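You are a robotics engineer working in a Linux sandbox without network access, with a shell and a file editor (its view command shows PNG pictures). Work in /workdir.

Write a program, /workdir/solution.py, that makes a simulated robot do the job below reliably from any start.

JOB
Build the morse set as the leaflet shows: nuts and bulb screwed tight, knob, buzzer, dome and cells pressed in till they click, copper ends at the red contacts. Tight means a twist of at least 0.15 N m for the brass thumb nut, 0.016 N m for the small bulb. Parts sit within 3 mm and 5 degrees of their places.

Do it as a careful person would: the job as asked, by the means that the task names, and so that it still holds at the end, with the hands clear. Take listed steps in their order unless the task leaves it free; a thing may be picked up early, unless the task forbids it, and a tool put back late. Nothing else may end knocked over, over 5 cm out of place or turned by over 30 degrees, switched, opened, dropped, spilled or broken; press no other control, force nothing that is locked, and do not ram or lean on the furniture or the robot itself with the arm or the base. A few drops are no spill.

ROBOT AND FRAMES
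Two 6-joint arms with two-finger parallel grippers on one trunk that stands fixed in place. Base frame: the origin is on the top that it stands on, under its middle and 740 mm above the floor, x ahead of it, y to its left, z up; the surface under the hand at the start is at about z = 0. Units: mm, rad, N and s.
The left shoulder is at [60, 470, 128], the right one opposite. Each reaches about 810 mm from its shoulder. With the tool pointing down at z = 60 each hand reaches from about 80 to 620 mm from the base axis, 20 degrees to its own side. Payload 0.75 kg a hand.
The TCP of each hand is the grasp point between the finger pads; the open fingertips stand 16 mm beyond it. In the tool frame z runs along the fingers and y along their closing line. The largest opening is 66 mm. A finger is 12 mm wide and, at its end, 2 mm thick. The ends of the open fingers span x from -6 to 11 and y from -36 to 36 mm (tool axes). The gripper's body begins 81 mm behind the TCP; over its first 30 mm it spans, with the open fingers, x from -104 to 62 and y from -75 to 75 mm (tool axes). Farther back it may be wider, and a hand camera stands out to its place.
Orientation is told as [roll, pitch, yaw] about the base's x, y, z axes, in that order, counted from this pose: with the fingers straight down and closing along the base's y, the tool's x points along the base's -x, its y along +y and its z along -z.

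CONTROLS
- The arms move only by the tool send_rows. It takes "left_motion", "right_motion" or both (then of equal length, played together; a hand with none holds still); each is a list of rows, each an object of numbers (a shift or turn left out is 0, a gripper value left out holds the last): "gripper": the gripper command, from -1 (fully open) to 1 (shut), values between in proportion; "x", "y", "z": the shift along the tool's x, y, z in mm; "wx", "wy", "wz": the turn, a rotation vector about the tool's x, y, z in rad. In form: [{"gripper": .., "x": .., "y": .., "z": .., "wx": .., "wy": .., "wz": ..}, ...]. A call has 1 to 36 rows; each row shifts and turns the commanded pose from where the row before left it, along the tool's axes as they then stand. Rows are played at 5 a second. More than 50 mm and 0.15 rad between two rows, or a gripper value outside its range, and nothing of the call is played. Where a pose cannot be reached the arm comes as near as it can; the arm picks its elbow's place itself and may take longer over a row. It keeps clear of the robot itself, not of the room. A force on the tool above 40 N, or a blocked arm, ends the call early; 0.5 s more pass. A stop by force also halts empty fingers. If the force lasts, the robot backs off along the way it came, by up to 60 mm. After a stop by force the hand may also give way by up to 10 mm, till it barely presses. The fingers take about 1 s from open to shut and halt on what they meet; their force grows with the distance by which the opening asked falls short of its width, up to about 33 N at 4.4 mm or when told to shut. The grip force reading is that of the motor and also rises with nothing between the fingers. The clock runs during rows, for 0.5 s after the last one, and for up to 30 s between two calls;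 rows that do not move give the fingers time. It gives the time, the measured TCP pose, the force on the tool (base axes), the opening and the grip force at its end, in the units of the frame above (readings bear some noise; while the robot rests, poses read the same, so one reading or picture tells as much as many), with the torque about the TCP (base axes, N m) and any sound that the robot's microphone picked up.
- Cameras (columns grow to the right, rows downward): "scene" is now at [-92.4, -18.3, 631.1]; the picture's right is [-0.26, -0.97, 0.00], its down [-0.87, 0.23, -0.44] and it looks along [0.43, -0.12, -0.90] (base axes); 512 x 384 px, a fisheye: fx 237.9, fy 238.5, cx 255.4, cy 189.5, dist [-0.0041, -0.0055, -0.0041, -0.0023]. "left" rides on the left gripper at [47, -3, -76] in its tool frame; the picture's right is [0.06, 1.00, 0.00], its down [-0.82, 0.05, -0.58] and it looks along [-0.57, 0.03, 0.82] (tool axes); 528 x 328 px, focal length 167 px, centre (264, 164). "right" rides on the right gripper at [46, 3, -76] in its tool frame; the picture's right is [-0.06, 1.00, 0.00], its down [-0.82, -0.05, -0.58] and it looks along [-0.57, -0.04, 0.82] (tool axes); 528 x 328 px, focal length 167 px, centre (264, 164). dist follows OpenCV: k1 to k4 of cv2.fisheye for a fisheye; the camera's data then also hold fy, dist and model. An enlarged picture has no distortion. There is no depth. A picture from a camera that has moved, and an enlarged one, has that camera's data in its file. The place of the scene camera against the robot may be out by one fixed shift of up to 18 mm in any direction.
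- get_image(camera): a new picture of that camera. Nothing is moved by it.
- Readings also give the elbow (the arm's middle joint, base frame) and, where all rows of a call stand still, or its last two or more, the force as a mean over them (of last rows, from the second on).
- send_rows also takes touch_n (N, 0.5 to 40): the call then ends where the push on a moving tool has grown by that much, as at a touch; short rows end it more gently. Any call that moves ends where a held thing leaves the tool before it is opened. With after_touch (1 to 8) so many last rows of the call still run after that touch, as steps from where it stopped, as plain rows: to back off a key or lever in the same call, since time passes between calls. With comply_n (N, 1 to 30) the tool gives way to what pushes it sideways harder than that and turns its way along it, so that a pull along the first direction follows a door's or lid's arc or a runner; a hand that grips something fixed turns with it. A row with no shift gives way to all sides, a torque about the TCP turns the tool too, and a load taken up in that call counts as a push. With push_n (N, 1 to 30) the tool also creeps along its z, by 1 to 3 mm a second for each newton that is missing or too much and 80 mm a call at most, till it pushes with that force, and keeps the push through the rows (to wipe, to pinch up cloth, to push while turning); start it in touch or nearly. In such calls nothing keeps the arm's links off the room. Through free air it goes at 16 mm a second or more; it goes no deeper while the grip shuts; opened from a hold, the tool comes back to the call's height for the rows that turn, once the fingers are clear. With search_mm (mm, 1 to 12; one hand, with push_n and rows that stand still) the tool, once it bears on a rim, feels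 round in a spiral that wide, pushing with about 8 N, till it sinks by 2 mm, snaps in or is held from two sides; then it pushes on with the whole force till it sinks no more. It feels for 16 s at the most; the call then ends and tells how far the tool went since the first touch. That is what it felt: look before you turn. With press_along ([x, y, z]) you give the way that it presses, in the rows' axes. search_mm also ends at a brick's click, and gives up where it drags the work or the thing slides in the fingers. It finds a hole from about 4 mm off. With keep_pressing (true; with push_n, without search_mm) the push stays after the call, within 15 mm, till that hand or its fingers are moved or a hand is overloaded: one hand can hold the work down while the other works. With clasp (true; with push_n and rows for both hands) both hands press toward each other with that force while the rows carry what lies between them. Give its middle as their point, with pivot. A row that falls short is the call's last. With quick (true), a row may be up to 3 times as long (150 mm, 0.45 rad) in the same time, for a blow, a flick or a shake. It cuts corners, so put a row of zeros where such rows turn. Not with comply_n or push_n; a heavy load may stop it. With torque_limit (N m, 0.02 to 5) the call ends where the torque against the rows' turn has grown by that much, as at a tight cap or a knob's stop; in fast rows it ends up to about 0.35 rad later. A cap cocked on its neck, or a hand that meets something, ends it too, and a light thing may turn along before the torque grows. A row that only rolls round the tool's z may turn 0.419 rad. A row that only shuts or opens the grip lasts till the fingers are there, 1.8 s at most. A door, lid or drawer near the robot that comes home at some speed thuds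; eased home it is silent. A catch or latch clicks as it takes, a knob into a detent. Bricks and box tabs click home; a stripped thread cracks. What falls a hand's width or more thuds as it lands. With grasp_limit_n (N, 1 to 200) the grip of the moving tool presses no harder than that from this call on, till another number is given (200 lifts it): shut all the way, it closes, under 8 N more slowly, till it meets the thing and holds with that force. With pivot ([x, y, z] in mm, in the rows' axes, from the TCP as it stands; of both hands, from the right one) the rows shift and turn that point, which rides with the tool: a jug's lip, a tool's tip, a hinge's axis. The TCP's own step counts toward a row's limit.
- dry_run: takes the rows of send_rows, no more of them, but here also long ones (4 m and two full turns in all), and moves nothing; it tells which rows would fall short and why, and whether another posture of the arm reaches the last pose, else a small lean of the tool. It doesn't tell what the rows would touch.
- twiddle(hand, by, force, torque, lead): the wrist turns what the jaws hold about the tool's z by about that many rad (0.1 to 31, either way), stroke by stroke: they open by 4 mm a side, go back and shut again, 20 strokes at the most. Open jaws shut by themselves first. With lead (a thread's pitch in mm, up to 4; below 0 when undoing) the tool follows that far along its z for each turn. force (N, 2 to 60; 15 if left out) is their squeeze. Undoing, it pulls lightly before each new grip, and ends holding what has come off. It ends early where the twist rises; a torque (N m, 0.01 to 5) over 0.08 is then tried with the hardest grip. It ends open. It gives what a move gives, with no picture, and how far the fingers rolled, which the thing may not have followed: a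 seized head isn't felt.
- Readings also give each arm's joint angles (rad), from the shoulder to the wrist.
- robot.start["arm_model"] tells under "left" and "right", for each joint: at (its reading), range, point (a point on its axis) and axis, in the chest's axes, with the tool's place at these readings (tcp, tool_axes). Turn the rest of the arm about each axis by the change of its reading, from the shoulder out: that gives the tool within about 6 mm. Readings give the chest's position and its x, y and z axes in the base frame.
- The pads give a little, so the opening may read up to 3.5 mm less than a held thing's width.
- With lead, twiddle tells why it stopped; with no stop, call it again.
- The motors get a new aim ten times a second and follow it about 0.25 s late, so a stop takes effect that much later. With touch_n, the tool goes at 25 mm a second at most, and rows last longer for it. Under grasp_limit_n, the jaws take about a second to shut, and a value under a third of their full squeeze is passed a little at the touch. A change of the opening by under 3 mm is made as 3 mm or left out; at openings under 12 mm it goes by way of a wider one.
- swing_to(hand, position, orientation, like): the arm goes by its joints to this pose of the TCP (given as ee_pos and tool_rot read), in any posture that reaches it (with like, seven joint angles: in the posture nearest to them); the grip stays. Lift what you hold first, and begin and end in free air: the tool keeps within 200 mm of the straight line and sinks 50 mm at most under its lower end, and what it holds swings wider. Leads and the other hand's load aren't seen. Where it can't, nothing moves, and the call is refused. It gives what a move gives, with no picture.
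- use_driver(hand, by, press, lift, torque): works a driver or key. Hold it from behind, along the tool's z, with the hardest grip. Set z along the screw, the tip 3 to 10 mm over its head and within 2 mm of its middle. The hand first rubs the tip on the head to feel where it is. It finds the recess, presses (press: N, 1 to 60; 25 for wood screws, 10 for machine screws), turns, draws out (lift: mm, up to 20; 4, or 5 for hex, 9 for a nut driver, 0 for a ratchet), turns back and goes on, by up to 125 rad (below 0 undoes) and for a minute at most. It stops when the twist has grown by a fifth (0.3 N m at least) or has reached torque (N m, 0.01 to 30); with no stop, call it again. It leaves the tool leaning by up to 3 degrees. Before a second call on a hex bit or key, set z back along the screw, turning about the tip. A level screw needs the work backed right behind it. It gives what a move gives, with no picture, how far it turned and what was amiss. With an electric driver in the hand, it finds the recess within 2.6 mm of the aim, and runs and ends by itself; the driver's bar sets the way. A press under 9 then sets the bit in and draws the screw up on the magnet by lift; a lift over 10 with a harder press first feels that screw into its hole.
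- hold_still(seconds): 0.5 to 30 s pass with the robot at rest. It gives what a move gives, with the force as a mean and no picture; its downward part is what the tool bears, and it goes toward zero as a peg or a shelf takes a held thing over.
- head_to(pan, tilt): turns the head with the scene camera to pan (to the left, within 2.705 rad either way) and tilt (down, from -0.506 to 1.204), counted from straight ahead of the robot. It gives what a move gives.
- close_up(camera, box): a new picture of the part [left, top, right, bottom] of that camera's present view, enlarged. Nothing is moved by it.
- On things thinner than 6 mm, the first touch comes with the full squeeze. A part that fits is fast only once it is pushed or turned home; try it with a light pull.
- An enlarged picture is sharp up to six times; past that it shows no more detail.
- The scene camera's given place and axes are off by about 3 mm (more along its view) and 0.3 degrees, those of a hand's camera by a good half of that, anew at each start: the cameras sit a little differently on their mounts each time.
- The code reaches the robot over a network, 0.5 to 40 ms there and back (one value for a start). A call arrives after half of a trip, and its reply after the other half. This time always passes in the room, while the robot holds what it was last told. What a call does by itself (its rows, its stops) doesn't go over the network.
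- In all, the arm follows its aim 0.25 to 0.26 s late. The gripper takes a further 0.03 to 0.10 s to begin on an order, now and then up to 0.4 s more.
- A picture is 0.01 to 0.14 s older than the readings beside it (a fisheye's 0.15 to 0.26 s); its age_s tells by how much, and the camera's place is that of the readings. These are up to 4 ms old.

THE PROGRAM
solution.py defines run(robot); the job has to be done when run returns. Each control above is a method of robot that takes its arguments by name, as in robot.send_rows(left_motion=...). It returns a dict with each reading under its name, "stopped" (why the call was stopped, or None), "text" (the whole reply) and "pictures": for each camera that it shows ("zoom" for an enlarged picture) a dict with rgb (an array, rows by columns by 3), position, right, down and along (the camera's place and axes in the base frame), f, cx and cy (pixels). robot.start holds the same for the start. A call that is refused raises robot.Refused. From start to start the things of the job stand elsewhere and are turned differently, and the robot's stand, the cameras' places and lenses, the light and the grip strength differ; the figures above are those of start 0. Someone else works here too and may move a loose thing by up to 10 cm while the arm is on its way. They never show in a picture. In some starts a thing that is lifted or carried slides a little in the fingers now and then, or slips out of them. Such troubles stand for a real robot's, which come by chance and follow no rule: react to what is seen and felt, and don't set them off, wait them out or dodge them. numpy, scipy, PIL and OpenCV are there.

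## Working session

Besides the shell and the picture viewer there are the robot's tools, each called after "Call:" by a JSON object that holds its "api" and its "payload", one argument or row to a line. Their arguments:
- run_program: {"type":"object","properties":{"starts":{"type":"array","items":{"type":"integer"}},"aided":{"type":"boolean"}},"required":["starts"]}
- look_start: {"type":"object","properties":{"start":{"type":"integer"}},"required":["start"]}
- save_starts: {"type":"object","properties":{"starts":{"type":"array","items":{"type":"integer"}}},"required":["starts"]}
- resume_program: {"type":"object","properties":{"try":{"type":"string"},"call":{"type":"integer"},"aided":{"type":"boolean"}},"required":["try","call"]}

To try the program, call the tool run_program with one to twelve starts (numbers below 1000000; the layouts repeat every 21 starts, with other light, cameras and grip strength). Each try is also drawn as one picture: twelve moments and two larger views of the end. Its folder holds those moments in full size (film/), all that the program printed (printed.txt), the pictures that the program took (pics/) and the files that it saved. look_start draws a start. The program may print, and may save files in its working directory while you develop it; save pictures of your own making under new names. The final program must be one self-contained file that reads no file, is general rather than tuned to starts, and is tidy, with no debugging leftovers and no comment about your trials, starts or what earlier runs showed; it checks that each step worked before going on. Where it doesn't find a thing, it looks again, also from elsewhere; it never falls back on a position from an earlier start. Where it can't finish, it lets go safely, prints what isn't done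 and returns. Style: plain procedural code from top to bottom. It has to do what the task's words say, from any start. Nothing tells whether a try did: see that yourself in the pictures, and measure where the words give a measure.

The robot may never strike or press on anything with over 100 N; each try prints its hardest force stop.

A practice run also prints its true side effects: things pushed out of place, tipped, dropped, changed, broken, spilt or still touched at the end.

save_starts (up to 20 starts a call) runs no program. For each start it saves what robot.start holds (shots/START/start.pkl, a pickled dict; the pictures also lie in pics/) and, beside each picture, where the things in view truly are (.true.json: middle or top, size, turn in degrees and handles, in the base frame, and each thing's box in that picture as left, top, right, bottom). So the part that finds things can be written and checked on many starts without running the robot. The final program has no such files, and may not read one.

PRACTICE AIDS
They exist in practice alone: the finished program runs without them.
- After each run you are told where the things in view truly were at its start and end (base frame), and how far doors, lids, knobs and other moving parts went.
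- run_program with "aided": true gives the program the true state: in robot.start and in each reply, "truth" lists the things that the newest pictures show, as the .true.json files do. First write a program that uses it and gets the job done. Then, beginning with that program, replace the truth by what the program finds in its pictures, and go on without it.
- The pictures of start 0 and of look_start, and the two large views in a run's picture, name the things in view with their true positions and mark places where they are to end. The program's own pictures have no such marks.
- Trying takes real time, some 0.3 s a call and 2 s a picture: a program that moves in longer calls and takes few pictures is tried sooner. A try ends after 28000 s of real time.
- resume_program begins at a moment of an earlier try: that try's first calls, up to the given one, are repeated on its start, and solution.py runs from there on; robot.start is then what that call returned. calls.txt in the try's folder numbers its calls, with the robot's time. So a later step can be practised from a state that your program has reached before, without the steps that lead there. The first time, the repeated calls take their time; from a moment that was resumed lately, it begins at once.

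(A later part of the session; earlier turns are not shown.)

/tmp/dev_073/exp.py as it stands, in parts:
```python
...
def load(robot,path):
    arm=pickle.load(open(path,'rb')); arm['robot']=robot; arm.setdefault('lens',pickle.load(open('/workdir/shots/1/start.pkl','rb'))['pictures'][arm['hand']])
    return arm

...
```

Call:
{"api": "run_program", "payload": {
  "starts": [79,80,81,82,83,84,85,86,87,88,89,90]
}}

```text
start 79: the program ran to its end; ended at 981 s after 597 calls; force stops 0; side effects: none; picture: runs/077_start79/film.png
truly, at the start (base frame, mm): morse board middle [178.0, -37.0, 20.0], turned -95.0 degrees; spacer block middle [235.0, 195.0, 10.0], turned 2.0 degrees; brass strip middle [164.0, 267.0, 21.0], turned 2.0 degrees; brass thumb nut middle [155.0, 191.0, 11.0], turned 92.0 degrees; brass thumb nut middle [110.0, 189.0, 11.0], turned 92.0 degrees; round cell middle [225.0, -250.0, 17.0], turned -90.0 degrees; round cell middle [225.0, -320.0, 17.0], turned 90.0 degrees; key knob middle [65.0, 187.0, 15.0], turned 92.0 degrees; buzzer middle [150.0, -245.0, 14.0], turned 90.0 degrees; lamp dome middle [150.0, -325.0, 23.0], turned 90.0 degrees; orange t-shirt middle [289.0, 547.0, 31.0], its own corners (two of the hem, then the upper outer ends) [[321.0, 558.0, 9.0], [295.0, 565.0, 1.0], [231.0, 633.0, 1.0], [316.0, 447.0, 2.0]], the middle of its top edge [245.0, 530.0, 2.0], 21% lying open; morse set leaflet middle [409.0, -127.0, 133.0], turned -88.0 degrees; magnifying glass middle [630.0, 560.0, 9.0], turned -65.0 degrees; buzzer parts tray middle [175.0, -285.0, 7.0], turned -90.0 degrees; key parts tray middle [166.0, 227.0, 10.0], turned -88.0 degrees
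truly, at the end (base frame, mm): morse board middle [183.0, -19.0, 20.0], turned -102.0 degrees; spacer block middle [144.0, 60.0, 24.0], turned 78.0 degrees; brass strip middle [130.0, -2.0, 35.0], turned -103.0 degrees; brass thumb nut middle [149.0, 86.0, 39.0], turned 154.0 degrees; brass thumb nut middle [137.0, 32.0, 39.0], turned 152.0 degrees; round cell middle [237.0, 63.0, 34.0], turned -102.0 degrees; round cell middle [224.0, 7.0, 34.0], turned -102.0 degrees; key knob middle [109.0, -90.0, 42.0], turned 109.0 degrees; buzzer middle [216.0, -55.0, 28.0], turned 78.0 degrees; lamp dome middle [202.0, -117.0, 41.0], turned 105.0 degrees; orange t-shirt middle [289.0, 547.0, 31.0], its own corners (two of the hem, then the upper outer ends) [[321.0, 558.0, 9.0], [295.0, 565.0, 1.0], [231.0, 633.0, 1.0], [316.0, 447.0, 2.0]], the middle of its top edge [245.0, 530.0, 2.0], 21% lying open; buzzer parts tray middle [175.0, -285.0, 7.0], turned -90.0 degrees; key parts tray middle [166.0, 227.0, 10.0], turned -88.0 degrees; morse set leaflet middle [409.0, -127.0, 133.0], turned -88.0 degrees; tape measure middle [650.0, -530.0, 33.0], turned -70.0 degrees; magnifying glass middle [630.0, 560.0, 9.0], turned -65.0 degrees
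The morse set is built.

start 80: the program ran to its end; ended at 1034 s after 685 calls; force stops 0; side effects: none; picture: runs/077_start80/film.png
truly, at the start (base frame, mm): morse board middle [161.0, -51.0, 20.0], turned -86.0 degrees; spacer block middle [233.0, 190.0, 10.0], turned 0.0 degrees; brass strip middle [165.0, 265.0, 21.0], turned 0.0 degrees; brass thumb nut middle [153.0, 189.0, 11.0], turned 90.0 degrees; brass thumb nut middle [107.0, 189.0, 11.0], turned 90.0 degrees; round cell middle [225.0, -250.0, 17.0], turned -90.0 degrees; round cell middle [225.0, -320.0, 17.0], turned 90.0 degrees; key knob middle [62.0, 189.0, 15.0], turned 90.0 degrees; buzzer middle [150.0, -245.0, 14.0], turned 90.0 degrees; lamp dome middle [150.0, -325.0, 23.0], turned 90.0 degrees; morse set leaflet middle [440.0, -74.0, 133.0], turned -90.0 degrees; key parts tray middle [165.0, 225.0, 10.0], turned -90.0 degrees; buzzer parts tray middle [175.0, -285.0, 7.0], turned -90.0 degrees; tape measure middle [650.0, -530.0, 33.0], turned -70.0 degrees; felt disc middle [518.0, -337.0, 680.0], turned 90.0 degrees
truly, at the end (base frame, mm): morse board middle [155.0, -37.0, 20.0], turned -92.0 degrees; spacer block middle [102.0, 32.0, 24.0], turned -92.0 degrees; brass strip middle [99.0, -31.0, 35.0], turned -93.0 degrees; brass thumb nut middle [103.0, 60.0, 39.0], turned 146.0 degrees; brass thumb nut middle [101.0, 5.0, 39.0], turned 158.0 degrees; round cell middle [193.0, 53.0, 34.0], turned -92.0 degrees; round cell middle [191.0, -4.0, 34.0], turned -92.0 degrees; key knob middle [94.0, -120.0, 42.0], turned -3.0 degrees; buzzer middle [194.0, -67.0, 28.0], turned 87.0 degrees; lamp dome middle [192.0, -130.0, 41.0], turned 60.0 degrees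; orange t-shirt middle [289.0, 547.0, 31.0], its own corners (two of the hem, then the upper outer ends) [[321.0, 558.0, 9.0], [295.0, 565.0, 1.0], [231.0, 633.0, 1.0], [316.0, 447.0, 2.0]], the middle of its top edge [245.0, 530.0, 2.0], 21% lying open; buzzer parts tray middle [175.0, -285.0, 7.0], turned -90.0 degrees; key parts tray middle [165.0, 225.0, 10.0], turned -90.0 degrees; tape measure middle [650.0, -530.0, 33.0], turned -70.0 degrees; magnifying glass middle [630.0, 560.0, 9.0], turned -65.0 degrees; offcut bin middle [620.0, -680.0, 63.0], turned -90.0 degrees
The morse set is built.

start 81: the program ran to its end; ended at 1131 s after 761 calls; force stops 0; side effects: none; picture: runs/077_start81/film.png
truly, at the start (base frame, mm): morse board middle [159.0, -10.0, 20.0], turned -91.0 degrees; spacer block middle [236.0, 192.0, 10.0], turned 1.0 degrees; brass strip middle [166.0, 265.0, 21.0], turned 1.0 degrees; brass thumb nut middle [156.0, 189.0, 11.0], turned 91.0 degrees; brass thumb nut middle [110.0, 188.0, 11.0], turned 91.0 degrees; round cell middle [228.0, -253.0, 17.0], turned -93.0 degrees; round cell middle [225.0, -323.0, 17.0], turned 87.0 degrees; key knob middle [65.0, 187.0, 15.0], turned 91.0 degrees; buzzer middle [154.0, -245.0, 14.0], turned 87.0 degrees; lamp dome middle [150.0, -324.0, 23.0], turned 87.0 degrees; morse set leaflet middle [443.0, 23.0, 133.0], turned -97.0 degrees; buzzer parts tray middle [177.0, -286.0, 7.0], turned -93.0 degrees; key parts tray middle [167.0, 225.0, 10.0], turned -89.0 degrees; tape measure middle [650.0, -530.0, 33.0], turned -70.0 degrees
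truly, at the end (base frame, mm): morse board middle [158.0, 0.0, 20.0], turned -94.0 degrees; spacer block middle [107.0, 71.0, 24.0], turned 87.0 degrees; brass strip middle [103.0, 7.0, 35.0], turned -94.0 degrees; brass thumb nut middle [109.0, 98.0, 39.0], turned 148.0 degrees; brass thumb nut middle [105.0, 43.0, 39.0], turned 147.0 degrees; round cell middle [199.0, 89.0, 34.0], turned -94.0 degrees; round cell middle [195.0, 31.0, 34.0], turned -94.0 degrees; key knob middle [97.0, -82.0, 42.0], turned 87.0 degrees; buzzer middle [196.0, -31.0, 28.0], turned 84.0 degrees; lamp dome middle [191.0, -95.0, 41.0], turned 52.0 degrees; orange t-shirt middle [289.0, 547.0, 31.0], its own corners (two of the hem, then the upper outer ends) [[321.0, 558.0, 9.0], [295.0, 565.0, 1.0], [231.0, 633.0, 1.0], [316.0, 447.0, 2.0]], the middle of its top edge [245.0, 530.0, 2.0], 21% lying open; buzzer parts tray middle [177.0, -286.0, 7.0], turned -93.0 degrees; key parts tray middle [167.0, 225.0, 10.0], turned -89.0 degrees; magnifying glass middle [630.0, 560.0, 9.0], turned -65.0 degrees; tape measure middle [650.0, -530.0, 33.0], turned -70.0 degrees; offcut bin middle [620.0, -680.0, 63.0], turned -90.0 degrees
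The morse set is built.

start 82: the program ran to its end; ended at 1223 s after 780 calls; force stops 0; side effects: none; picture: runs/077_start82/film.png
truly, at the start (base frame, mm): morse board middle [160.0, -25.0, 20.0], turned -86.0 degrees; spacer block middle [230.0, 198.0, 10.0], turned -1.0 degrees; brass strip middle [164.0, 275.0, 21.0], turned -1.0 degrees; brass thumb nut middle [150.0, 199.0, 11.0], turned 89.0 degrees; brass thumb nut middle [104.0, 200.0, 11.0], turned 89.0 degrees; round cell middle [219.0, -249.0, 17.0], turned -84.0 degrees; round cell middle [225.0, -319.0, 17.0], turned 96.0 degrees; key knob middle [59.0, 201.0, 15.0], turned 89.0 degrees; buzzer middle [143.0, -251.0, 14.0], turned 96.0 degrees; lamp dome middle [151.0, -331.0, 23.0], turned 96.0 degrees; orange t-shirt middle [289.0, 547.0, 31.0], its own corners (two of the hem, then the upper outer ends) [[321.0, 558.0, 9.0], [295.0, 565.0, 1.0], [231.0, 633.0, 1.0], [316.0, 447.0, 2.0]], the middle of its top edge [245.0, 530.0, 2.0], 21% lying open; buzzer parts tray middle [172.0, -289.0, 7.0], turned -84.0 degrees; morse set leaflet middle [438.0, -65.0, 133.0], turned -93.0 degrees; magnifying glass middle [630.0, 560.0, 9.0], turned -65.0 degrees; key parts tray middle [163.0, 235.0, 10.0], turned -91.0 degrees
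truly, at the end (base frame, mm): morse board middle [165.0, -13.0, 20.0], turned -94.0 degrees; spacer block middle [116.0, 58.0, 24.0], turned -94.0 degrees; brass strip middle [111.0, -4.0, 35.0], turned -94.0 degrees; brass thumb nut middle [113.0, 31.0, 39.0], turned 140.0 degrees; brass thumb nut middle [117.0, 85.0, 39.0], turned 129.0 degrees; round cell middle [207.0, 76.0, 34.0], turned -94.0 degrees; round cell middle [203.0, 18.0, 34.0], turned -94.0 degrees; key knob middle [105.0, -94.0, 42.0], turned -8.0 degrees; buzzer middle [203.0, -44.0, 28.0], turned 91.0 degrees; small bulb middle [199.0, -108.0, 37.0], turned 152.0 degrees; lamp dome middle [199.0, -108.0, 41.0], turned 67.0 degrees; orange t-shirt middle [289.0, 547.0, 31.0], its own corners (two of the hem, then the upper outer ends) [[321.0, 558.0, 9.0], [295.0, 565.0, 1.0], [231.0, 633.0, 1.0], [316.0, 447.0, 2.0]], the middle of its top edge [245.0, 530.0, 2.0], 21% lying open; buzzer parts tray middle [172.0, -289.0, 7.0], turned -84.0 degrees; key parts tray middle [163.0, 235.0, 10.0], turned -91.0 degrees; tape measure middle [650.0, -530.0, 33.0], turned -70.0 degrees; magnifying glass middle [630.0, 560.0, 9.0], turned -65.0 degrees
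nut 1: the nut is not in the fingers
The morse set is built.

start 83: the program ran to its end; ended at 1203 s after 749 calls; force stops 0; side effects: none; picture: runs/077_start83/film.png
truly, at the start (base frame, mm): morse board middle [176.0, -23.0, 20.0], turned -99.0 degrees; spacer block middle [233.0, 190.0, 10.0], turned 0.0 degrees; brass strip middle [165.0, 265.0, 21.0], turned 0.0 degrees; brass thumb nut middle [153.0, 189.0, 11.0], turned 90.0 degrees; brass thumb nut middle [107.0, 189.0, 11.0], turned 90.0 degrees; round cell middle [227.0, -228.0, 17.0], turned -90.0 degrees; round cell middle [227.0, -298.0, 17.0], turned 90.0 degrees; key knob middle [62.0, 189.0, 15.0], turned 90.0 degrees; buzzer middle [152.0, -223.0, 14.0], turned 90.0 degrees; lamp dome middle [152.0, -303.0, 23.0], turned 90.0 degrees; morse set leaflet middle [444.0, -64.0, 133.0], turned -83.0 degrees; key parts tray middle [165.0, 225.0, 10.0], turned -90.0 degrees; buzzer parts tray middle [177.0, -263.0, 7.0], turned -90.0 degrees; tape measure middle [650.0, -530.0, 33.0], turned -70.0 degrees; felt disc middle [518.0, -337.0, 680.0], turned 90.0 degrees; disc board middle [590.0, -375.0, 670.0], turned 90.0 degrees
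truly, at the end (base frame, mm): morse board middle [179.0, -11.0, 20.0], turned -105.0 degrees; spacer block middle [144.0, 69.0, 24.0], turned 75.0 degrees; brass strip middle [127.0, 8.0, 35.0], turned -105.0 degrees; brass thumb nut middle [150.0, 95.0, 39.0], turned 65.0 degrees; brass thumb nut middle [136.0, 42.0, 39.0], turned 153.0 degrees; round cell middle [236.0, 69.0, 34.0], turned -105.0 degrees; round cell middle [221.0, 13.0, 34.0], turned -105.0 degrees; key knob middle [104.0, -79.0, 42.0], turned 45.0 degrees; buzzer middle [210.0, -48.0, 28.0], turned 105.0 degrees; lamp dome middle [194.0, -110.0, 41.0], turned 72.0 degrees; orange t-shirt middle [289.0, 547.0, 31.0], its own corners (two of the hem, then the upper outer ends) [[321.0, 558.0, 9.0], [295.0, 565.0, 1.0], [231.0, 633.0, 1.0], [316.0, 447.0, 2.0]], the middle of its top edge [245.0, 530.0, 2.0], 21% lying open; buzzer parts tray middle [177.0, -263.0, 7.0], turned -90.0 degrees; key parts tray middle [165.0, 225.0, 10.0], turned -90.0 degrees; tape measure middle [650.0, -530.0, 33.0], turned -70.0 degrees; magnifying glass middle [630.0, 560.0, 9.0], turned -65.0 degrees; offcut bin middle [620.0, -680.0, 63.0], turned -90.0 degrees
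nut 1: the nut is not where it was
The morse set is built.

start 84: the program ran to its end; ended at 1230 s after 787 calls; force stops 0; side effects: none; picture: runs/077_start84/film.png
truly, at the start (base frame, mm): morse board middle [176.0, -44.0, 20.0], turned -88.0 degrees; spacer block middle [233.0, 190.0, 10.0], turned 0.0 degrees; brass strip middle [165.0, 265.0, 21.0], turned 0.0 degrees; brass thumb nut middle [153.0, 189.0, 11.0], turned 90.0 degrees; brass thumb nut middle [107.0, 189.0, 11.0], turned 90.0 degrees; round cell middle [225.0, -250.0, 17.0], turned -90.0 degrees; round cell middle [225.0, -320.0, 17.0], turned 90.0 degrees; key knob middle [62.0, 189.0, 15.0], turned 90.0 degrees; buzzer middle [150.0, -245.0, 14.0], turned 90.0 degrees; lamp dome middle [150.0, -325.0, 23.0], turned 90.0 degrees; orange t-shirt middle [289.0, 547.0, 31.0], its own corners (two of the hem, then the upper outer ends) [[321.0, 558.0, 9.0], [295.0, 565.0, 1.0], [231.0, 633.0, 1.0], [316.0, 447.0, 2.0]], the middle of its top edge [245.0, 530.0, 2.0], 21% lying open; magnifying glass middle [630.0, 560.0, 9.0], turned -65.0 degrees; buzzer parts tray middle [175.0, -285.0, 7.0], turned -90.0 degrees; key parts tray middle [165.0, 225.0, 10.0], turned -90.0 degrees; morse set leaflet middle [437.0, 33.0, 133.0], turned -85.0 degrees
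truly, at the end (base frame, mm): morse board middle [177.0, -39.0, 20.0], turned -92.0 degrees; spacer block middle [125.0, 30.0, 24.0], turned -92.0 degrees; brass strip middle [123.0, -32.0, 35.0], turned -92.0 degrees; brass thumb nut middle [125.0, 58.0, 39.0], turned 165.0 degrees; brass thumb nut middle [123.0, 3.0, 39.0], turned 163.0 degrees; round cell middle [215.0, 52.0, 34.0], turned -91.0 degrees; round cell middle [213.0, -6.0, 34.0], turned -92.0 degrees; key knob middle [119.0, -122.0, 42.0], turned -13.0 degrees; buzzer middle [216.0, -68.0, 28.0], turned 88.0 degrees; lamp dome middle [214.0, -132.0, 41.0], turned 87.0 degrees; orange t-shirt middle [289.0, 547.0, 31.0], its own corners (two of the hem, then the upper outer ends) [[321.0, 558.0, 9.0], [295.0, 565.0, 1.0], [231.0, 633.0, 1.0], [316.0, 447.0, 2.0]], the middle of its top edge [245.0, 530.0, 2.0], 21% lying open; buzzer parts tray middle [175.0, -285.0, 7.0], turned -90.0 degrees; key parts tray middle [165.0, 225.0, 10.0], turned -90.0 degrees; tape measure middle [650.0, -530.0, 33.0], turned -70.0 degrees; magnifying glass middle [630.0, 560.0, 9.0], turned -65.0 degrees; offcut bin middle [620.0, -680.0, 63.0], turned -90.0 degrees
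cell 1: stopped in row 22 (right hand): the held thing left the tool; the commanded pose is now the measured one
The morse set is built.

start 85: the program ran to its end; ended at 1113 s after 702 calls; force stops 0; side effects: none; picture: runs/077_start85/film.png
truly, at the start (base frame, mm): morse board middle [183.0, -18.0, 20.0], turned -90.0 degrees; spacer block middle [233.0, 190.0, 10.0], turned 0.0 degrees; brass strip middle [165.0, 265.0, 21.0], turned 0.0 degrees; brass thumb nut middle [153.0, 189.0, 11.0], turned 90.0 degrees; brass thumb nut middle [107.0, 189.0, 11.0], turned 90.0 degrees; round cell middle [218.0, -271.0, 17.0], turned -92.0 degrees; round cell middle [215.0, -340.0, 17.0], turned 88.0 degrees; key knob middle [62.0, 189.0, 15.0], turned 90.0 degrees; buzzer middle [143.0, -263.0, 14.0], turned 88.0 degrees; lamp dome middle [140.0, -343.0, 23.0], turned 88.0 degrees; morse set leaflet middle [415.0, -15.0, 133.0], turned -89.0 degrees; key parts tray middle [165.0, 225.0, 10.0], turned -90.0 degrees; buzzer parts tray middle [167.0, -304.0, 7.0], turned -92.0 degrees
truly, at the end (base frame, mm): morse board middle [183.0, -11.0, 20.0], turned -96.0 degrees; spacer block middle [137.0, 62.0, 24.0], turned -96.0 degrees; brass strip middle [129.0, 0.0, 35.0], turned -97.0 degrees; brass thumb nut middle [139.0, 89.0, 39.0], turned 156.0 degrees; brass thumb nut middle [133.0, 35.0, 39.0], turned 159.0 degrees; round cell middle [228.0, 77.0, 34.0], turned -96.0 degrees; round cell middle [222.0, 19.0, 34.0], turned -96.0 degrees; key knob middle [118.0, -89.0, 42.0], turned 173.0 degrees; buzzer middle [220.0, -43.0, 28.0], turned 82.0 degrees; lamp dome middle [213.0, -107.0, 41.0], turned 22.0 degrees; orange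 t-shirt middle [289.0, 547.0, 31.0], its own corners (two of the hem, then the upper outer ends) [[321.0, 558.0, 9.0], [295.0, 565.0, 1.0], [231.0, 633.0, 1.0], [316.0, 447.0, 2.0]], the middle of its top edge [245.0, 530.0, 2.0], 21% lying open; buzzer parts tray middle [167.0, -304.0, 7.0], turned -92.0 degrees; key parts tray middle [165.0, 225.0, 10.0], turned -90.0 degrees; tape measure middle [650.0, -530.0, 33.0], turned -70.0 degrees; magnifying glass middle [630.0, 560.0, 9.0], turned -65.0 degrees; offcut bin middle [620.0, -680.0, 63.0], turned -90.0 degrees
The morse set is built.

start 86: the program ran to its end; ended at 1099 s after 697 calls; force stops 0; side effects: none; picture: runs/077_start86/film.png
truly, at the start (base frame, mm): morse board middle [159.0, -10.0, 20.0], turned -89.0 degrees; spacer block middle [231.0, 191.0, 10.0], turned 1.0 degrees; brass strip middle [162.0, 265.0, 21.0], turned 1.0 degrees; brass thumb nut middle [151.0, 189.0, 11.0], turned 91.0 degrees; brass thumb nut middle [105.0, 188.0, 11.0], turned 91.0 degrees; round cell middle [227.0, -235.0, 17.0], turned -92.0 degrees; round cell middle [224.0, -305.0, 17.0], turned 88.0 degrees; key knob middle [60.0, 188.0, 15.0], turned 91.0 degrees; buzzer middle [152.0, -227.0, 14.0], turned 88.0 degrees; lamp dome middle [149.0, -307.0, 23.0], turned 88.0 degrees; morse set leaflet middle [435.0, -4.0, 133.0], turned -90.0 degrees; buzzer parts tray middle [176.0, -268.0, 7.0], turned -92.0 degrees; key parts tray middle [163.0, 225.0, 10.0], turned -89.0 degrees; tape measure middle [650.0, -530.0, 33.0], turned -70.0 degrees
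truly, at the end (base frame, mm): morse board middle [163.0, -3.0, 20.0], turned -93.0 degrees; spacer block middle [112.0, 68.0, 24.0], turned -93.0 degrees; brass strip middle [108.0, 5.0, 35.0], turned -94.0 degrees; brass thumb nut middle [113.0, 95.0, 39.0], turned 149.0 degrees; brass thumb nut middle [110.0, 40.0, 39.0], turned 167.0 degrees; round cell middle [203.0, 87.0, 34.0], turned -93.0 degrees; round cell middle [199.0, 29.0, 34.0], turned -93.0 degrees; key knob middle [102.0, -84.0, 42.0], turned 28.0 degrees; buzzer middle [201.0, -34.0, 28.0], turned 84.0 degrees; lamp dome middle [197.0, -97.0, 41.0], turned 81.0 degrees; orange t-shirt middle [289.0, 547.0, 31.0], its own corners (two of the hem, then the upper outer ends) [[321.0, 558.0, 9.0], [295.0, 565.0, 1.0], [231.0, 633.0, 1.0], [316.0, 447.0, 2.0]], the middle of its top edge [245.0, 530.0, 2.0], 21% lying open; buzzer parts tray middle [176.0, -268.0, 7.0], turned -92.0 degrees; key parts tray middle [163.0, 225.0, 10.0], turned -89.0 degrees; tape measure middle [650.0, -530.0, 33.0], turned -70.0 degrees; magnifying glass middle [630.0, 560.0, 9.0], turned -65.0 degrees; offcut bin middle [620.0, -680.0, 63.0], turned -90.0 degrees
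The morse set is built.

start 87: the program ran to its end; ended at 1134 s after 733 calls; force stops 0; side effects: none; picture: runs/077_start87/film.png
truly, at the start (base frame, mm): morse board middle [158.0, -10.0, 20.0], turned -85.0 degrees; spacer block middle [236.0, 201.0, 10.0], turned 1.0 degrees; brass strip middle [166.0, 275.0, 21.0], turned 1.0 degrees; brass thumb nut middle [156.0, 199.0, 11.0], turned 91.0 degrees; brass thumb nut middle [110.0, 198.0, 11.0], turned 91.0 degrees; round cell middle [227.0, -265.0, 17.0], turned -95.0 degrees; round cell middle [221.0, -335.0, 17.0], turned 85.0 degrees; key knob middle [65.0, 197.0, 15.0], turned 91.0 degrees; buzzer middle [152.0, -253.0, 14.0], turned 85.0 degrees; lamp dome middle [145.0, -333.0, 23.0], turned 85.0 degrees; orange t-shirt middle [289.0, 547.0, 31.0], its own corners (two of the hem, then the upper outer ends) [[321.0, 558.0, 9.0], [295.0, 565.0, 1.0], [231.0, 633.0, 1.0], [316.0, 447.0, 2.0]], the middle of its top edge [245.0, 530.0, 2.0], 21% lying open; buzzer parts tray middle [174.0, -295.0, 7.0], turned -95.0 degrees; morse set leaflet middle [448.0, -119.0, 133.0], turned -80.0 degrees; magnifying glass middle [630.0, 560.0, 9.0], turned -65.0 degrees; tape measure middle [650.0, -530.0, 33.0], turned -70.0 degrees; key parts tray middle [167.0, 235.0, 10.0], turned -89.0 degrees
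truly, at the end (base frame, mm): morse board middle [153.0, 8.0, 20.0], turned -92.0 degrees; spacer block middle [99.0, 77.0, 24.0], turned -92.0 degrees; brass strip middle [98.0, 14.0, 35.0], turned -92.0 degrees; brass thumb nut middle [100.0, 104.0, 39.0], turned 164.0 degrees; brass thumb nut middle [99.0, 49.0, 39.0], turned 166.0 degrees; round cell middle [190.0, 99.0, 34.0], turned -92.0 degrees; round cell middle [189.0, 41.0, 34.0], turned -92.0 degrees; key knob middle [95.0, -76.0, 42.0], turned 29.0 degrees; buzzer middle [192.0, -21.0, 28.0], turned 84.0 degrees; lamp dome middle [190.0, -85.0, 41.0], turned 22.0 degrees; orange t-shirt middle [289.0, 547.0, 31.0], its own corners (two of the hem, then the upper outer ends) [[321.0, 558.0, 9.0], [295.0, 565.0, 1.0], [231.0, 633.0, 1.0], [316.0, 447.0, 2.0]], the middle of its top edge [245.0, 530.0, 2.0], 21% lying open; buzzer parts tray middle [174.0, -295.0, 7.0], turned -95.0 degrees; key parts tray middle [167.0, 235.0, 10.0], turned -89.0 degrees; morse set leaflet middle [448.0, -119.0, 133.0], turned -80.0 degrees; tape measure middle [650.0, -530.0, 33.0], turned -70.0 degrees; magnifying glass middle [630.0, 560.0, 9.0], turned -65.0 degrees
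The morse set is built.

start 88: the program ran to its end; ended at 1101 s after 681 calls; force stops 0; side effects: none; picture: runs/077_start88/film.png
truly, at the start (base frame, mm): morse board middle [177.0, -18.0, 20.0], turned -94.0 degrees; spacer block middle [245.0, 194.0, 10.0], turned 1.0 degrees; brass strip middle [175.0, 268.0, 21.0], turned 1.0 degrees; brass thumb nut middle [165.0, 192.0, 11.0], turned 91.0 degrees; brass thumb nut middle [119.0, 191.0, 11.0], turned 91.0 degrees; round cell middle [220.0, -255.0, 17.0], turned -88.0 degrees; round cell middle [222.0, -325.0, 17.0], turned 92.0 degrees; key knob middle [74.0, 190.0, 15.0], turned 91.0 degrees; buzzer middle [145.0, -252.0, 14.0], turned 92.0 degrees; lamp dome middle [147.0, -332.0, 23.0], turned 92.0 degrees; orange t-shirt middle [289.0, 547.0, 31.0], its own corners (two of the hem, then the upper outer ends) [[321.0, 558.0, 9.0], [295.0, 565.0, 1.0], [231.0, 633.0, 1.0], [316.0, 447.0, 2.0]], the middle of its top edge [245.0, 530.0, 2.0], 21% lying open; buzzer parts tray middle [171.0, -292.0, 7.0], turned -88.0 degrees; magnifying glass middle [630.0, 560.0, 9.0], turned -65.0 degrees; morse set leaflet middle [457.0, -56.0, 133.0], turned -93.0 degrees; key parts tray middle [176.0, 228.0, 10.0], turned -89.0 degrees
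truly, at the end (base frame, mm): morse board middle [174.0, 2.0, 20.0], turned -102.0 degrees; spacer block middle [135.0, 80.0, 24.0], turned 78.0 degrees; brass strip middle [122.0, 19.0, 35.0], turned -103.0 degrees; brass thumb nut middle [141.0, 106.0, 39.0], turned 156.0 degrees; brass thumb nut middle [129.0, 52.0, 39.0], turned 134.0 degrees; round cell middle [228.0, 84.0, 34.0], turned -102.0 degrees; round cell middle [216.0, 28.0, 34.0], turned -102.0 degrees; key knob middle [102.0, -69.0, 42.0], turned 19.0 degrees; buzzer middle [208.0, -34.0, 28.0], turned 81.0 degrees; lamp dome middle [194.0, -97.0, 41.0], turned 22.0 degrees; orange t-shirt middle [289.0, 547.0, 31.0], its own corners (two of the hem, then the upper outer ends) [[321.0, 558.0, 9.0], [295.0, 565.0, 1.0], [231.0, 633.0, 1.0], [316.0, 447.0, 2.0]], the middle of its top edge [245.0, 530.0, 2.0], 21% lying open; buzzer parts tray middle [171.0, -292.0, 7.0], turned -88.0 degrees; key parts tray middle [176.0, 228.0, 10.0], turned -89.0 degrees; magnifying glass middle [630.0, 560.0, 9.0], turned -65.0 degrees; tape measure middle [650.0, -530.0, 33.0], turned -70.0 degrees; offcut bin middle [620.0, -680.0, 63.0], turned -90.0 degrees
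The morse set is built.

start 89: the program ran to its end; ended at 1095 s after 716 calls; force stops 0; side effects: none; picture: runs/077_start89/film.png
truly, at the start (base frame, mm): morse board middle [179.0, -48.0, 20.0], turned -84.0 degrees; spacer block middle [237.0, 202.0, 10.0], turned 3.0 degrees; brass strip middle [165.0, 273.0, 21.0], turned 3.0 degrees; brass thumb nut middle [157.0, 197.0, 11.0], turned 93.0 degrees; brass thumb nut middle [111.0, 194.0, 11.0], turned 93.0 degrees; round cell middle [224.0, -258.0, 17.0], turned -93.0 degrees; round cell middle [220.0, -328.0, 17.0], turned 87.0 degrees; key knob middle [66.0, 192.0, 15.0], turned 93.0 degrees; buzzer middle [149.0, -249.0, 14.0], turned 87.0 degrees; lamp dome middle [145.0, -329.0, 23.0], turned 87.0 degrees; morse set leaflet middle [422.0, -126.0, 133.0], turned -87.0 degrees; key parts tray middle [167.0, 233.0, 10.0], turned -87.0 degrees; buzzer parts tray middle [172.0, -290.0, 7.0], turned -93.0 degrees
truly, at the end (base frame, mm): morse board middle [184.0, -41.0, 20.0], turned -87.0 degrees; spacer block middle [126.0, 23.0, 24.0], turned -87.0 degrees; brass strip middle [130.0, -38.0, 35.0], turned -87.0 degrees; brass thumb nut middle [125.0, 52.0, 39.0], turned 169.0 degrees; brass thumb nut middle [127.0, -3.0, 39.0], turned 168.0 degrees; round cell middle [215.0, 53.0, 34.0], turned -87.0 degrees; round cell middle [218.0, -5.0, 34.0], turned -87.0 degrees; key knob middle [134.0, -128.0, 42.0], turned 3.0 degrees; buzzer middle [226.0, -67.0, 28.0], turned 89.0 degrees; small bulb middle [229.0, -131.0, 37.0], turned 137.0 degrees; lamp dome middle [229.0, -131.0, 41.0], turned 31.0 degrees; orange t-shirt middle [289.0, 547.0, 31.0], its own corners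 (two of the hem, then the upper outer ends) [[321.0, 558.0, 9.0], [295.0, 565.0, 1.0], [231.0, 633.0, 1.0], [316.0, 447.0, 2.0]], the middle of its top edge [245.0, 530.0, 2.0], 21% lying open; buzzer parts tray middle [172.0, -290.0, 7.0], turned -93.0 degrees; key parts tray middle [167.0, 233.0, 10.0], turned -87.0 degrees; morse set leaflet middle [422.0, -126.0, 133.0], turned -87.0 degrees; tape measure middle [650.0, -530.0, 33.0], turned -70.0 degrees
The morse set is built.

start 90: the program ran to its end; ended at 1137 s after 728 calls; force stops 0; side effects: none; picture: runs/077_start90/film.png
truly, at the start (base frame, mm): morse board middle [180.0, -16.0, 20.0], turned -83.0 degrees; spacer block middle [241.0, 189.0, 10.0], turned -2.0 degrees; brass strip middle [175.0, 266.0, 21.0], turned -2.0 degrees; brass thumb nut middle [161.0, 190.0, 11.0], turned 88.0 degrees; brass thumb nut middle [115.0, 191.0, 11.0], turned 88.0 degrees; round cell middle [225.0, -240.0, 17.0], turned -97.0 degrees; round cell middle [217.0, -310.0, 17.0], turned 83.0 degrees; key knob middle [70.0, 192.0, 15.0], turned 88.0 degrees; buzzer middle [151.0, -227.0, 14.0], turned 83.0 degrees; lamp dome middle [142.0, -306.0, 23.0], turned 83.0 degrees; morse set leaflet middle [452.0, 26.0, 133.0], turned -98.0 degrees; buzzer parts tray middle [171.0, -269.0, 7.0], turned -97.0 degrees; key parts tray middle [174.0, 226.0, 10.0], turned -92.0 degrees; tape measure middle [650.0, -530.0, 33.0], turned -70.0 degrees
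truly, at the end (base frame, mm): morse board middle [177.0, -4.0, 20.0], turned -88.0 degrees; spacer block middle [120.0, 62.0, 24.0], turned -89.0 degrees; brass strip middle [122.0, -1.0, 35.0], turned -89.0 degrees; brass thumb nut middle [120.0, 90.0, 39.0], turned 167.0 degrees; brass thumb nut middle [121.0, 35.0, 39.0], turned 167.0 degrees; round cell middle [210.0, 89.0, 34.0], turned -88.0 degrees; round cell middle [211.0, 31.0, 34.0], turned -88.0 degrees; key knob middle [123.0, -91.0, 42.0], turned 120.0 degrees; buzzer middle [218.0, -31.0, 28.0], turned 84.0 degrees; lamp dome middle [220.0, -95.0, 41.0], turned 85.0 degrees; orange t-shirt middle [289.0, 547.0, 31.0], its own corners (two of the hem, then the upper outer ends) [[321.0, 558.0, 9.0], [295.0, 565.0, 1.0], [231.0, 633.0, 1.0], [316.0, 447.0, 2.0]], the middle of its top edge [245.0, 530.0, 2.0], 21% lying open; buzzer parts tray middle [171.0, -269.0, 7.0], turned -97.0 degrees; key parts tray middle [174.0, 226.0, 10.0], turned -92.0 degrees; magnifying glass middle [630.0, 560.0, 9.0], turned -65.0 degrees; tape measure middle [650.0, -530.0, 33.0], turned -70.0 degrees; offcut bin middle [620.0, -680.0, 63.0], turned -90.0 degrees
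The morse set is built.
```

```bash
cd /workdir; sed -n 110,212p dev/plan.py; sed -n 100,122p dev/shapes.py; python - <<'EOF'
import json,glob
f=sorted(glob.glob('shots/*/*/*scene*.true.json')+glob.glob('shots/*/*scene*.true.json'))[0]
d=json.load(open(f)); th=d['things'] if isinstance(d,dict) else d
print([k for k in d] if isinstance(d,dict) else '')
for t in th:
    if 'spacer' in t['name'] or 'board' in t['name']: print(t)
EOF
```

```text
    listed = [((part['along'], 0, part['tips'] + 3), 0, 0, part['width'])]
    pitches = range(-180, 180, 10) if sort in ROUND else range(-50, 51, 25)
    for rank, (point, about_x, about_z, width) in enumerate(listed if usual else listed + OTHER_GRIPS[sort]):
        for flip in (0, 180) if part['alike'] == 1 or about_x else (0,):
            for pitch in (0,) if usual or about_x else pitches:
                turn = Rotation.from_euler('XZY', (about_x, about_z + flip, pitch), degrees=True).as_matrix()
                grips.append({'pose': pose(point, turn @ DOWN) @ pose((-part['aside'], 0, -13)), 'width': width,
                              'open': part['open'] if usual else width + leeway, 'risk': 0.35 * rank})
    return grips


def ways_to_lie(sort, poses, grip):
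    """The like poses of a part in which this grip is from above; on a curved side it must also close level."""
    count, axis = (12, np.array([1, 0, 0])) if sort == 'cell' else (PARTS[sort]['alike'], UP)
    ways = [T @ pose(rotation=axis * 2 * np.pi * k / count) for T in poses for k in range(count)]
    hands = [T @ grip['pose'] for T in ways]
    return [T for T, hand in zip(ways, hands) if tilt_of(hand, -UP) < 1.1 and (count < 12 or abs(hand[2, 1]) < 0.2)]


def roomier_place(scene, thing):
    """The shift along its flat ground after which a part has most room for the fingers; zero if it has enough."""
    sort, T, around = thing['kind'], thing['pose'], obstacles(scene, thing)
    corners, middle = corners_of(SHAPES[sort], T), middle_of(SHAPES[sort], T)
    footprint = middle + 0.85 * (apply(T, SHAPES[sort][0]['points'][::4]) - middle)
    hands = [(finger_shape(grip['open'], grip['width'] + 2), U @ grip['pose'])
             for grip in grips_for(sort, False, TIGHT['leeway'])
             for U in ways_to_lie(sort, [T], grip) if tilt_of(U @ grip['pose'], -UP) < 0.1]

    def room(shift):
        return max((clearance([(fingers, pose(shift) @ hand)], around) for fingers, hand in hands), default=np.inf)

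    def level(shift):
        way = np.concatenate([footprint + part * shift for part in (0.25, 0.5, 0.75, 1)])
        return np.abs(from_above(around, way[:, :2])[0] - corners[:, 2].min()).max() < 2.5

    shifts = [apply(pose(rotation=heading(T) * UP), (x, y, 0)) for x in range(-60, 61, 20) for y in range(-16, 17, 4)]
    options = [np.zeros(3), *filter(level, shifts if room(np.zeros(3)) < TIGHT['room'] else [])]
    return max(options, key=lambda shift: min(room(shift), 4) - np.linalg.norm(shift) / 40)


def plan_transfer(arms, thing, goals, usual, preferred, ease):
    """The best way to take the thing to one of the goals: an arm, its grip, and the poses at both ends; or None."""
    sort, options = thing['kind'], []
    around = obstacles(arms[0]['scene'], thing)
    for grip in grips_for(sort, usual, ease['leeway']):
        fingers = finger_shape(grip['open'], grip['width'] + 2)
        ways = [ways_to_lie(sort, poses, grip) for poses in ([thing['pose']], goals)]
        for arm in arms if all(ways) else []:
            ends = []
            for poses, yaw in zip(ways, (preferred, PARTS[sort]['yaw'])):
                if all(ends):
                    costs = [(awkwardness(arm, T @ grip['pose'], fingers, around, yaw, ease), T) for T in poses]
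                    ends.append(sorted((cost for cost in costs if cost[0] < np.inf), key=lambda cost: cost[0]))
            if all(ends):
                options.append((grip['risk'] + ends[0][0][0] + ends[1][0][0], arm, grip, ends))
    for _, arm, grip, ends in sorted(options, key=lambda option: option[0])[:12]:
        chosen = [next((T for _, T in end if workable(arms, arm, T @ grip['pose'], ease['margin'])), None)
                  for end in ends]
        if all(T is not None for T in chosen):
            return arm, grip, *chosen
    return None


def waiting_places(arms, thing, tilt):
    """The poses in which a part can be let go, tilted so far, to wait. A lying one gets its top toward a shoulder."""
    sort, scene = thing['kind'], arms[0]['scene']
    if sort == 'strip':
        rests = [T @ pose((0, 40, STRIP_REST)) for tray, T in scene['trays'] if tray is KEY_TRAY]
        return [turned(T, np.pi * (T[:3, 0] @ thing['pose'][:3, 0] < 0)) for T in rests]
    spot, around, places = apply(board_pose(scene['place']), (*RELAY, BOARD_TOP)), obstacles(scene, thing), []
    for turn in scene['place'][2] + np.radians(np.arange(0, 360, 30) if tilt or sort not in ROUND else [0]):
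        T = posed(sort, spot, (turn, tilt, 0) if sort in ROUND else (turn, 0, tilt))
        T = raised(T, BOARD_TOP - corners_of(SHAPES[sort], T)[:, 2].min())
        handy = tilt < 0.9 or any(unit(arm['points'][0] - spot) @ T[:3, 2] > 0.6 * np.sin(tilt) for arm in arms)
        if handy and clearance([(SHAPES[sort], raised(T, 1))], around) > 0:
            places.append(T)
    return places


def plan_errand(arms, name, thing, attempt):
    """Chooses an arm and a grip that take the thing to its seat, or else to a place where it lies better."""
    scene, sort = arms[0]['scene'], thing['kind']
    board, tilt = board_pose(scene['place']), tilt_of(thing['pose'])
    # The goal (None for the seat, else the tilt in which it is to wait), whether the grip is the usual one, the ease.
    choices = [(None, True, EASY), (None, True, FAIR), (0, True, FAIR), (None, True, TIGHT),
               (0, False, FAIR), (0, False, TIGHT)]
    if sort != 'strip':
        choices += [(tilt - less, False, TIGHT) for less in np.radians([90, 70, 40, 0]) if tilt - less > 0.25]
    choices.append((tilt if tilt > 0.6 else 0, False, CRAMPED))
    if sort == 'strip' and all(np.hypot(*gap(T, thing['pose'])[1:3]) > 6 for T in waiting_places(arms, thing, 0)):
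        choices.sort(key=lambda choice: choice[0] is None)  # only on its rests is the strip sure to lie level
    for goal, usual, ease in choices:
        direct = goal is None or (goal == 0 and sort == 'bulb')
        if not direct and thing.get('relayed') and abs(goal - tilt) < 0.25:
            continue
        goals = [board @ SEATS[name]] if direct else waiting_places(arms, thing, goal)
        plan = plan_transfer(arms, thing, goals, usual, 1.1 * attempt, ease)
        if plan:
            arm, grip, thing['pose'], end = plan
            note('PLAN', name, arm['hand'], 'direct' if direct else 'relay %d' % np.degrees(goal), usual, ease['margin'], 'yaw', np.degrees([yaw_of(T @ grip['pose']) for T in plan[2:]]), 'tilt', np.degrees([tilt_of(T @ grip['pose'], -UP) for T in plan[2:]]), 'grip', apply(grip['pose'], (PARTS[sort]['aside'], 0, 13)), grip['width'])
            return arm, {'thing': thing, 'grip': grip, 'seat': inverse(board) @ end, 'direct': direct, 'usual': usual,
                         'setbacks': 0, 'misses': 0}
    raise Trouble('no hand can take the %s where it lies' % sort)
             lying('grey', [(3.3, 23.05), (3.3, 25.2)], trust=0.3),
             lying('grey', [(9.1, -24.45), (9.1, -24.4)], trust=0)]}

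# Where each part belongs on the board, in the leaflet's order.
SEATS = {'spacer': pose((-67.5, -55, BOARD_TOP)), 'strip': pose((-5, -55, 30)),
         'nut 1': pose((*STUDS[0], 31)), 'nut 2': pose((*STUDS[1], 31)), 'knob': pose((*POST, 31)),
         'buzzer': pose((*RING, BOARD_TOP)), 'bulb': pose((*SOCKET, 21.8)), 'dome': pose((*SOCKET, 21.8)),
         'cell 1': pose((*HOLDERS[0], 34.1), (0, 0, np.pi / 2)), 'cell 2': pose((*HOLDERS[1], 34.1), (0, 0, np.pi / 2))}

# alike: in how many turns it looks the same; turn step: of the search for it (degrees);
# tips, along: where the fingertips take it; aside: from the hand's roll axis; open, width, squeeze: the fingers;
# entry, stop: how far above its seat it starts to fit, and where it comes to bear; fix: what makes it fast;
# yaw: how the hand is best turned over the seat.
COLUMNS = ('alike', 'turn step', 'tips', 'along', 'aside', 'open', 'width', 'squeeze', 'entry', 'stop', 'fix', 'yaw')
PARTS = {sort: dict(zip(COLUMNS, values)) for sort, values in {
    'spacer': (2, 10, 3, 0, 3.5, 44, 20.8, 200, 19.7, 0, None, 0),
    'strip': (1, 3, -7, -6, 3.5, 40, 18.9, 200, 7.7, 0, None, 0),
    'nut': (12, 360, 6.5, 0, 1.5, 40, 24.1, 200, 6.7, 5.5, 'screw', 1),
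    'knob': (12, 360, 12.5, 0, 3, 46, 28.5, 200, 9, 2, 'press', -1),
    'buzzer': (12, 360, 9, 0, 3, 46, 28.5, 200, 6, 1.5, 'press', 0),
    'bulb': (12, 360, 18, 0, 1.5, 30, 12.2, 13, 8.5, 5.5, 'screw', 1),
    'dome': (12, 360, 18, 0, 3, 46, 28.2, 200, 8.5, 2, 'press', 0),
    'cell': (1, 15, -2.5, 0, 2.5, 42, 24.5, 200, 17.6, 8.5, 'press', 0)}.items()}
['time_s', 'things']
{'name': 'morse board', 'centre': [176.0, -44.0, 20.0], 'size': [250.0, 170.0, 39.0], 'yaw': -88.0, 'tilt': 0, 'foot_top_z': [0.0, 39.0], 'box': [192, 164, 292, 241]}
{'name': 'spacer block', 'centre': [233.0, 190.0, 10.0], 'size': [85.0, 22.0, 12.0], 'yaw': 0.0, 'tilt': 0, 'foot_top_z': [4.0, 16.0], 'box': [154, 188, 165, 217]}
```

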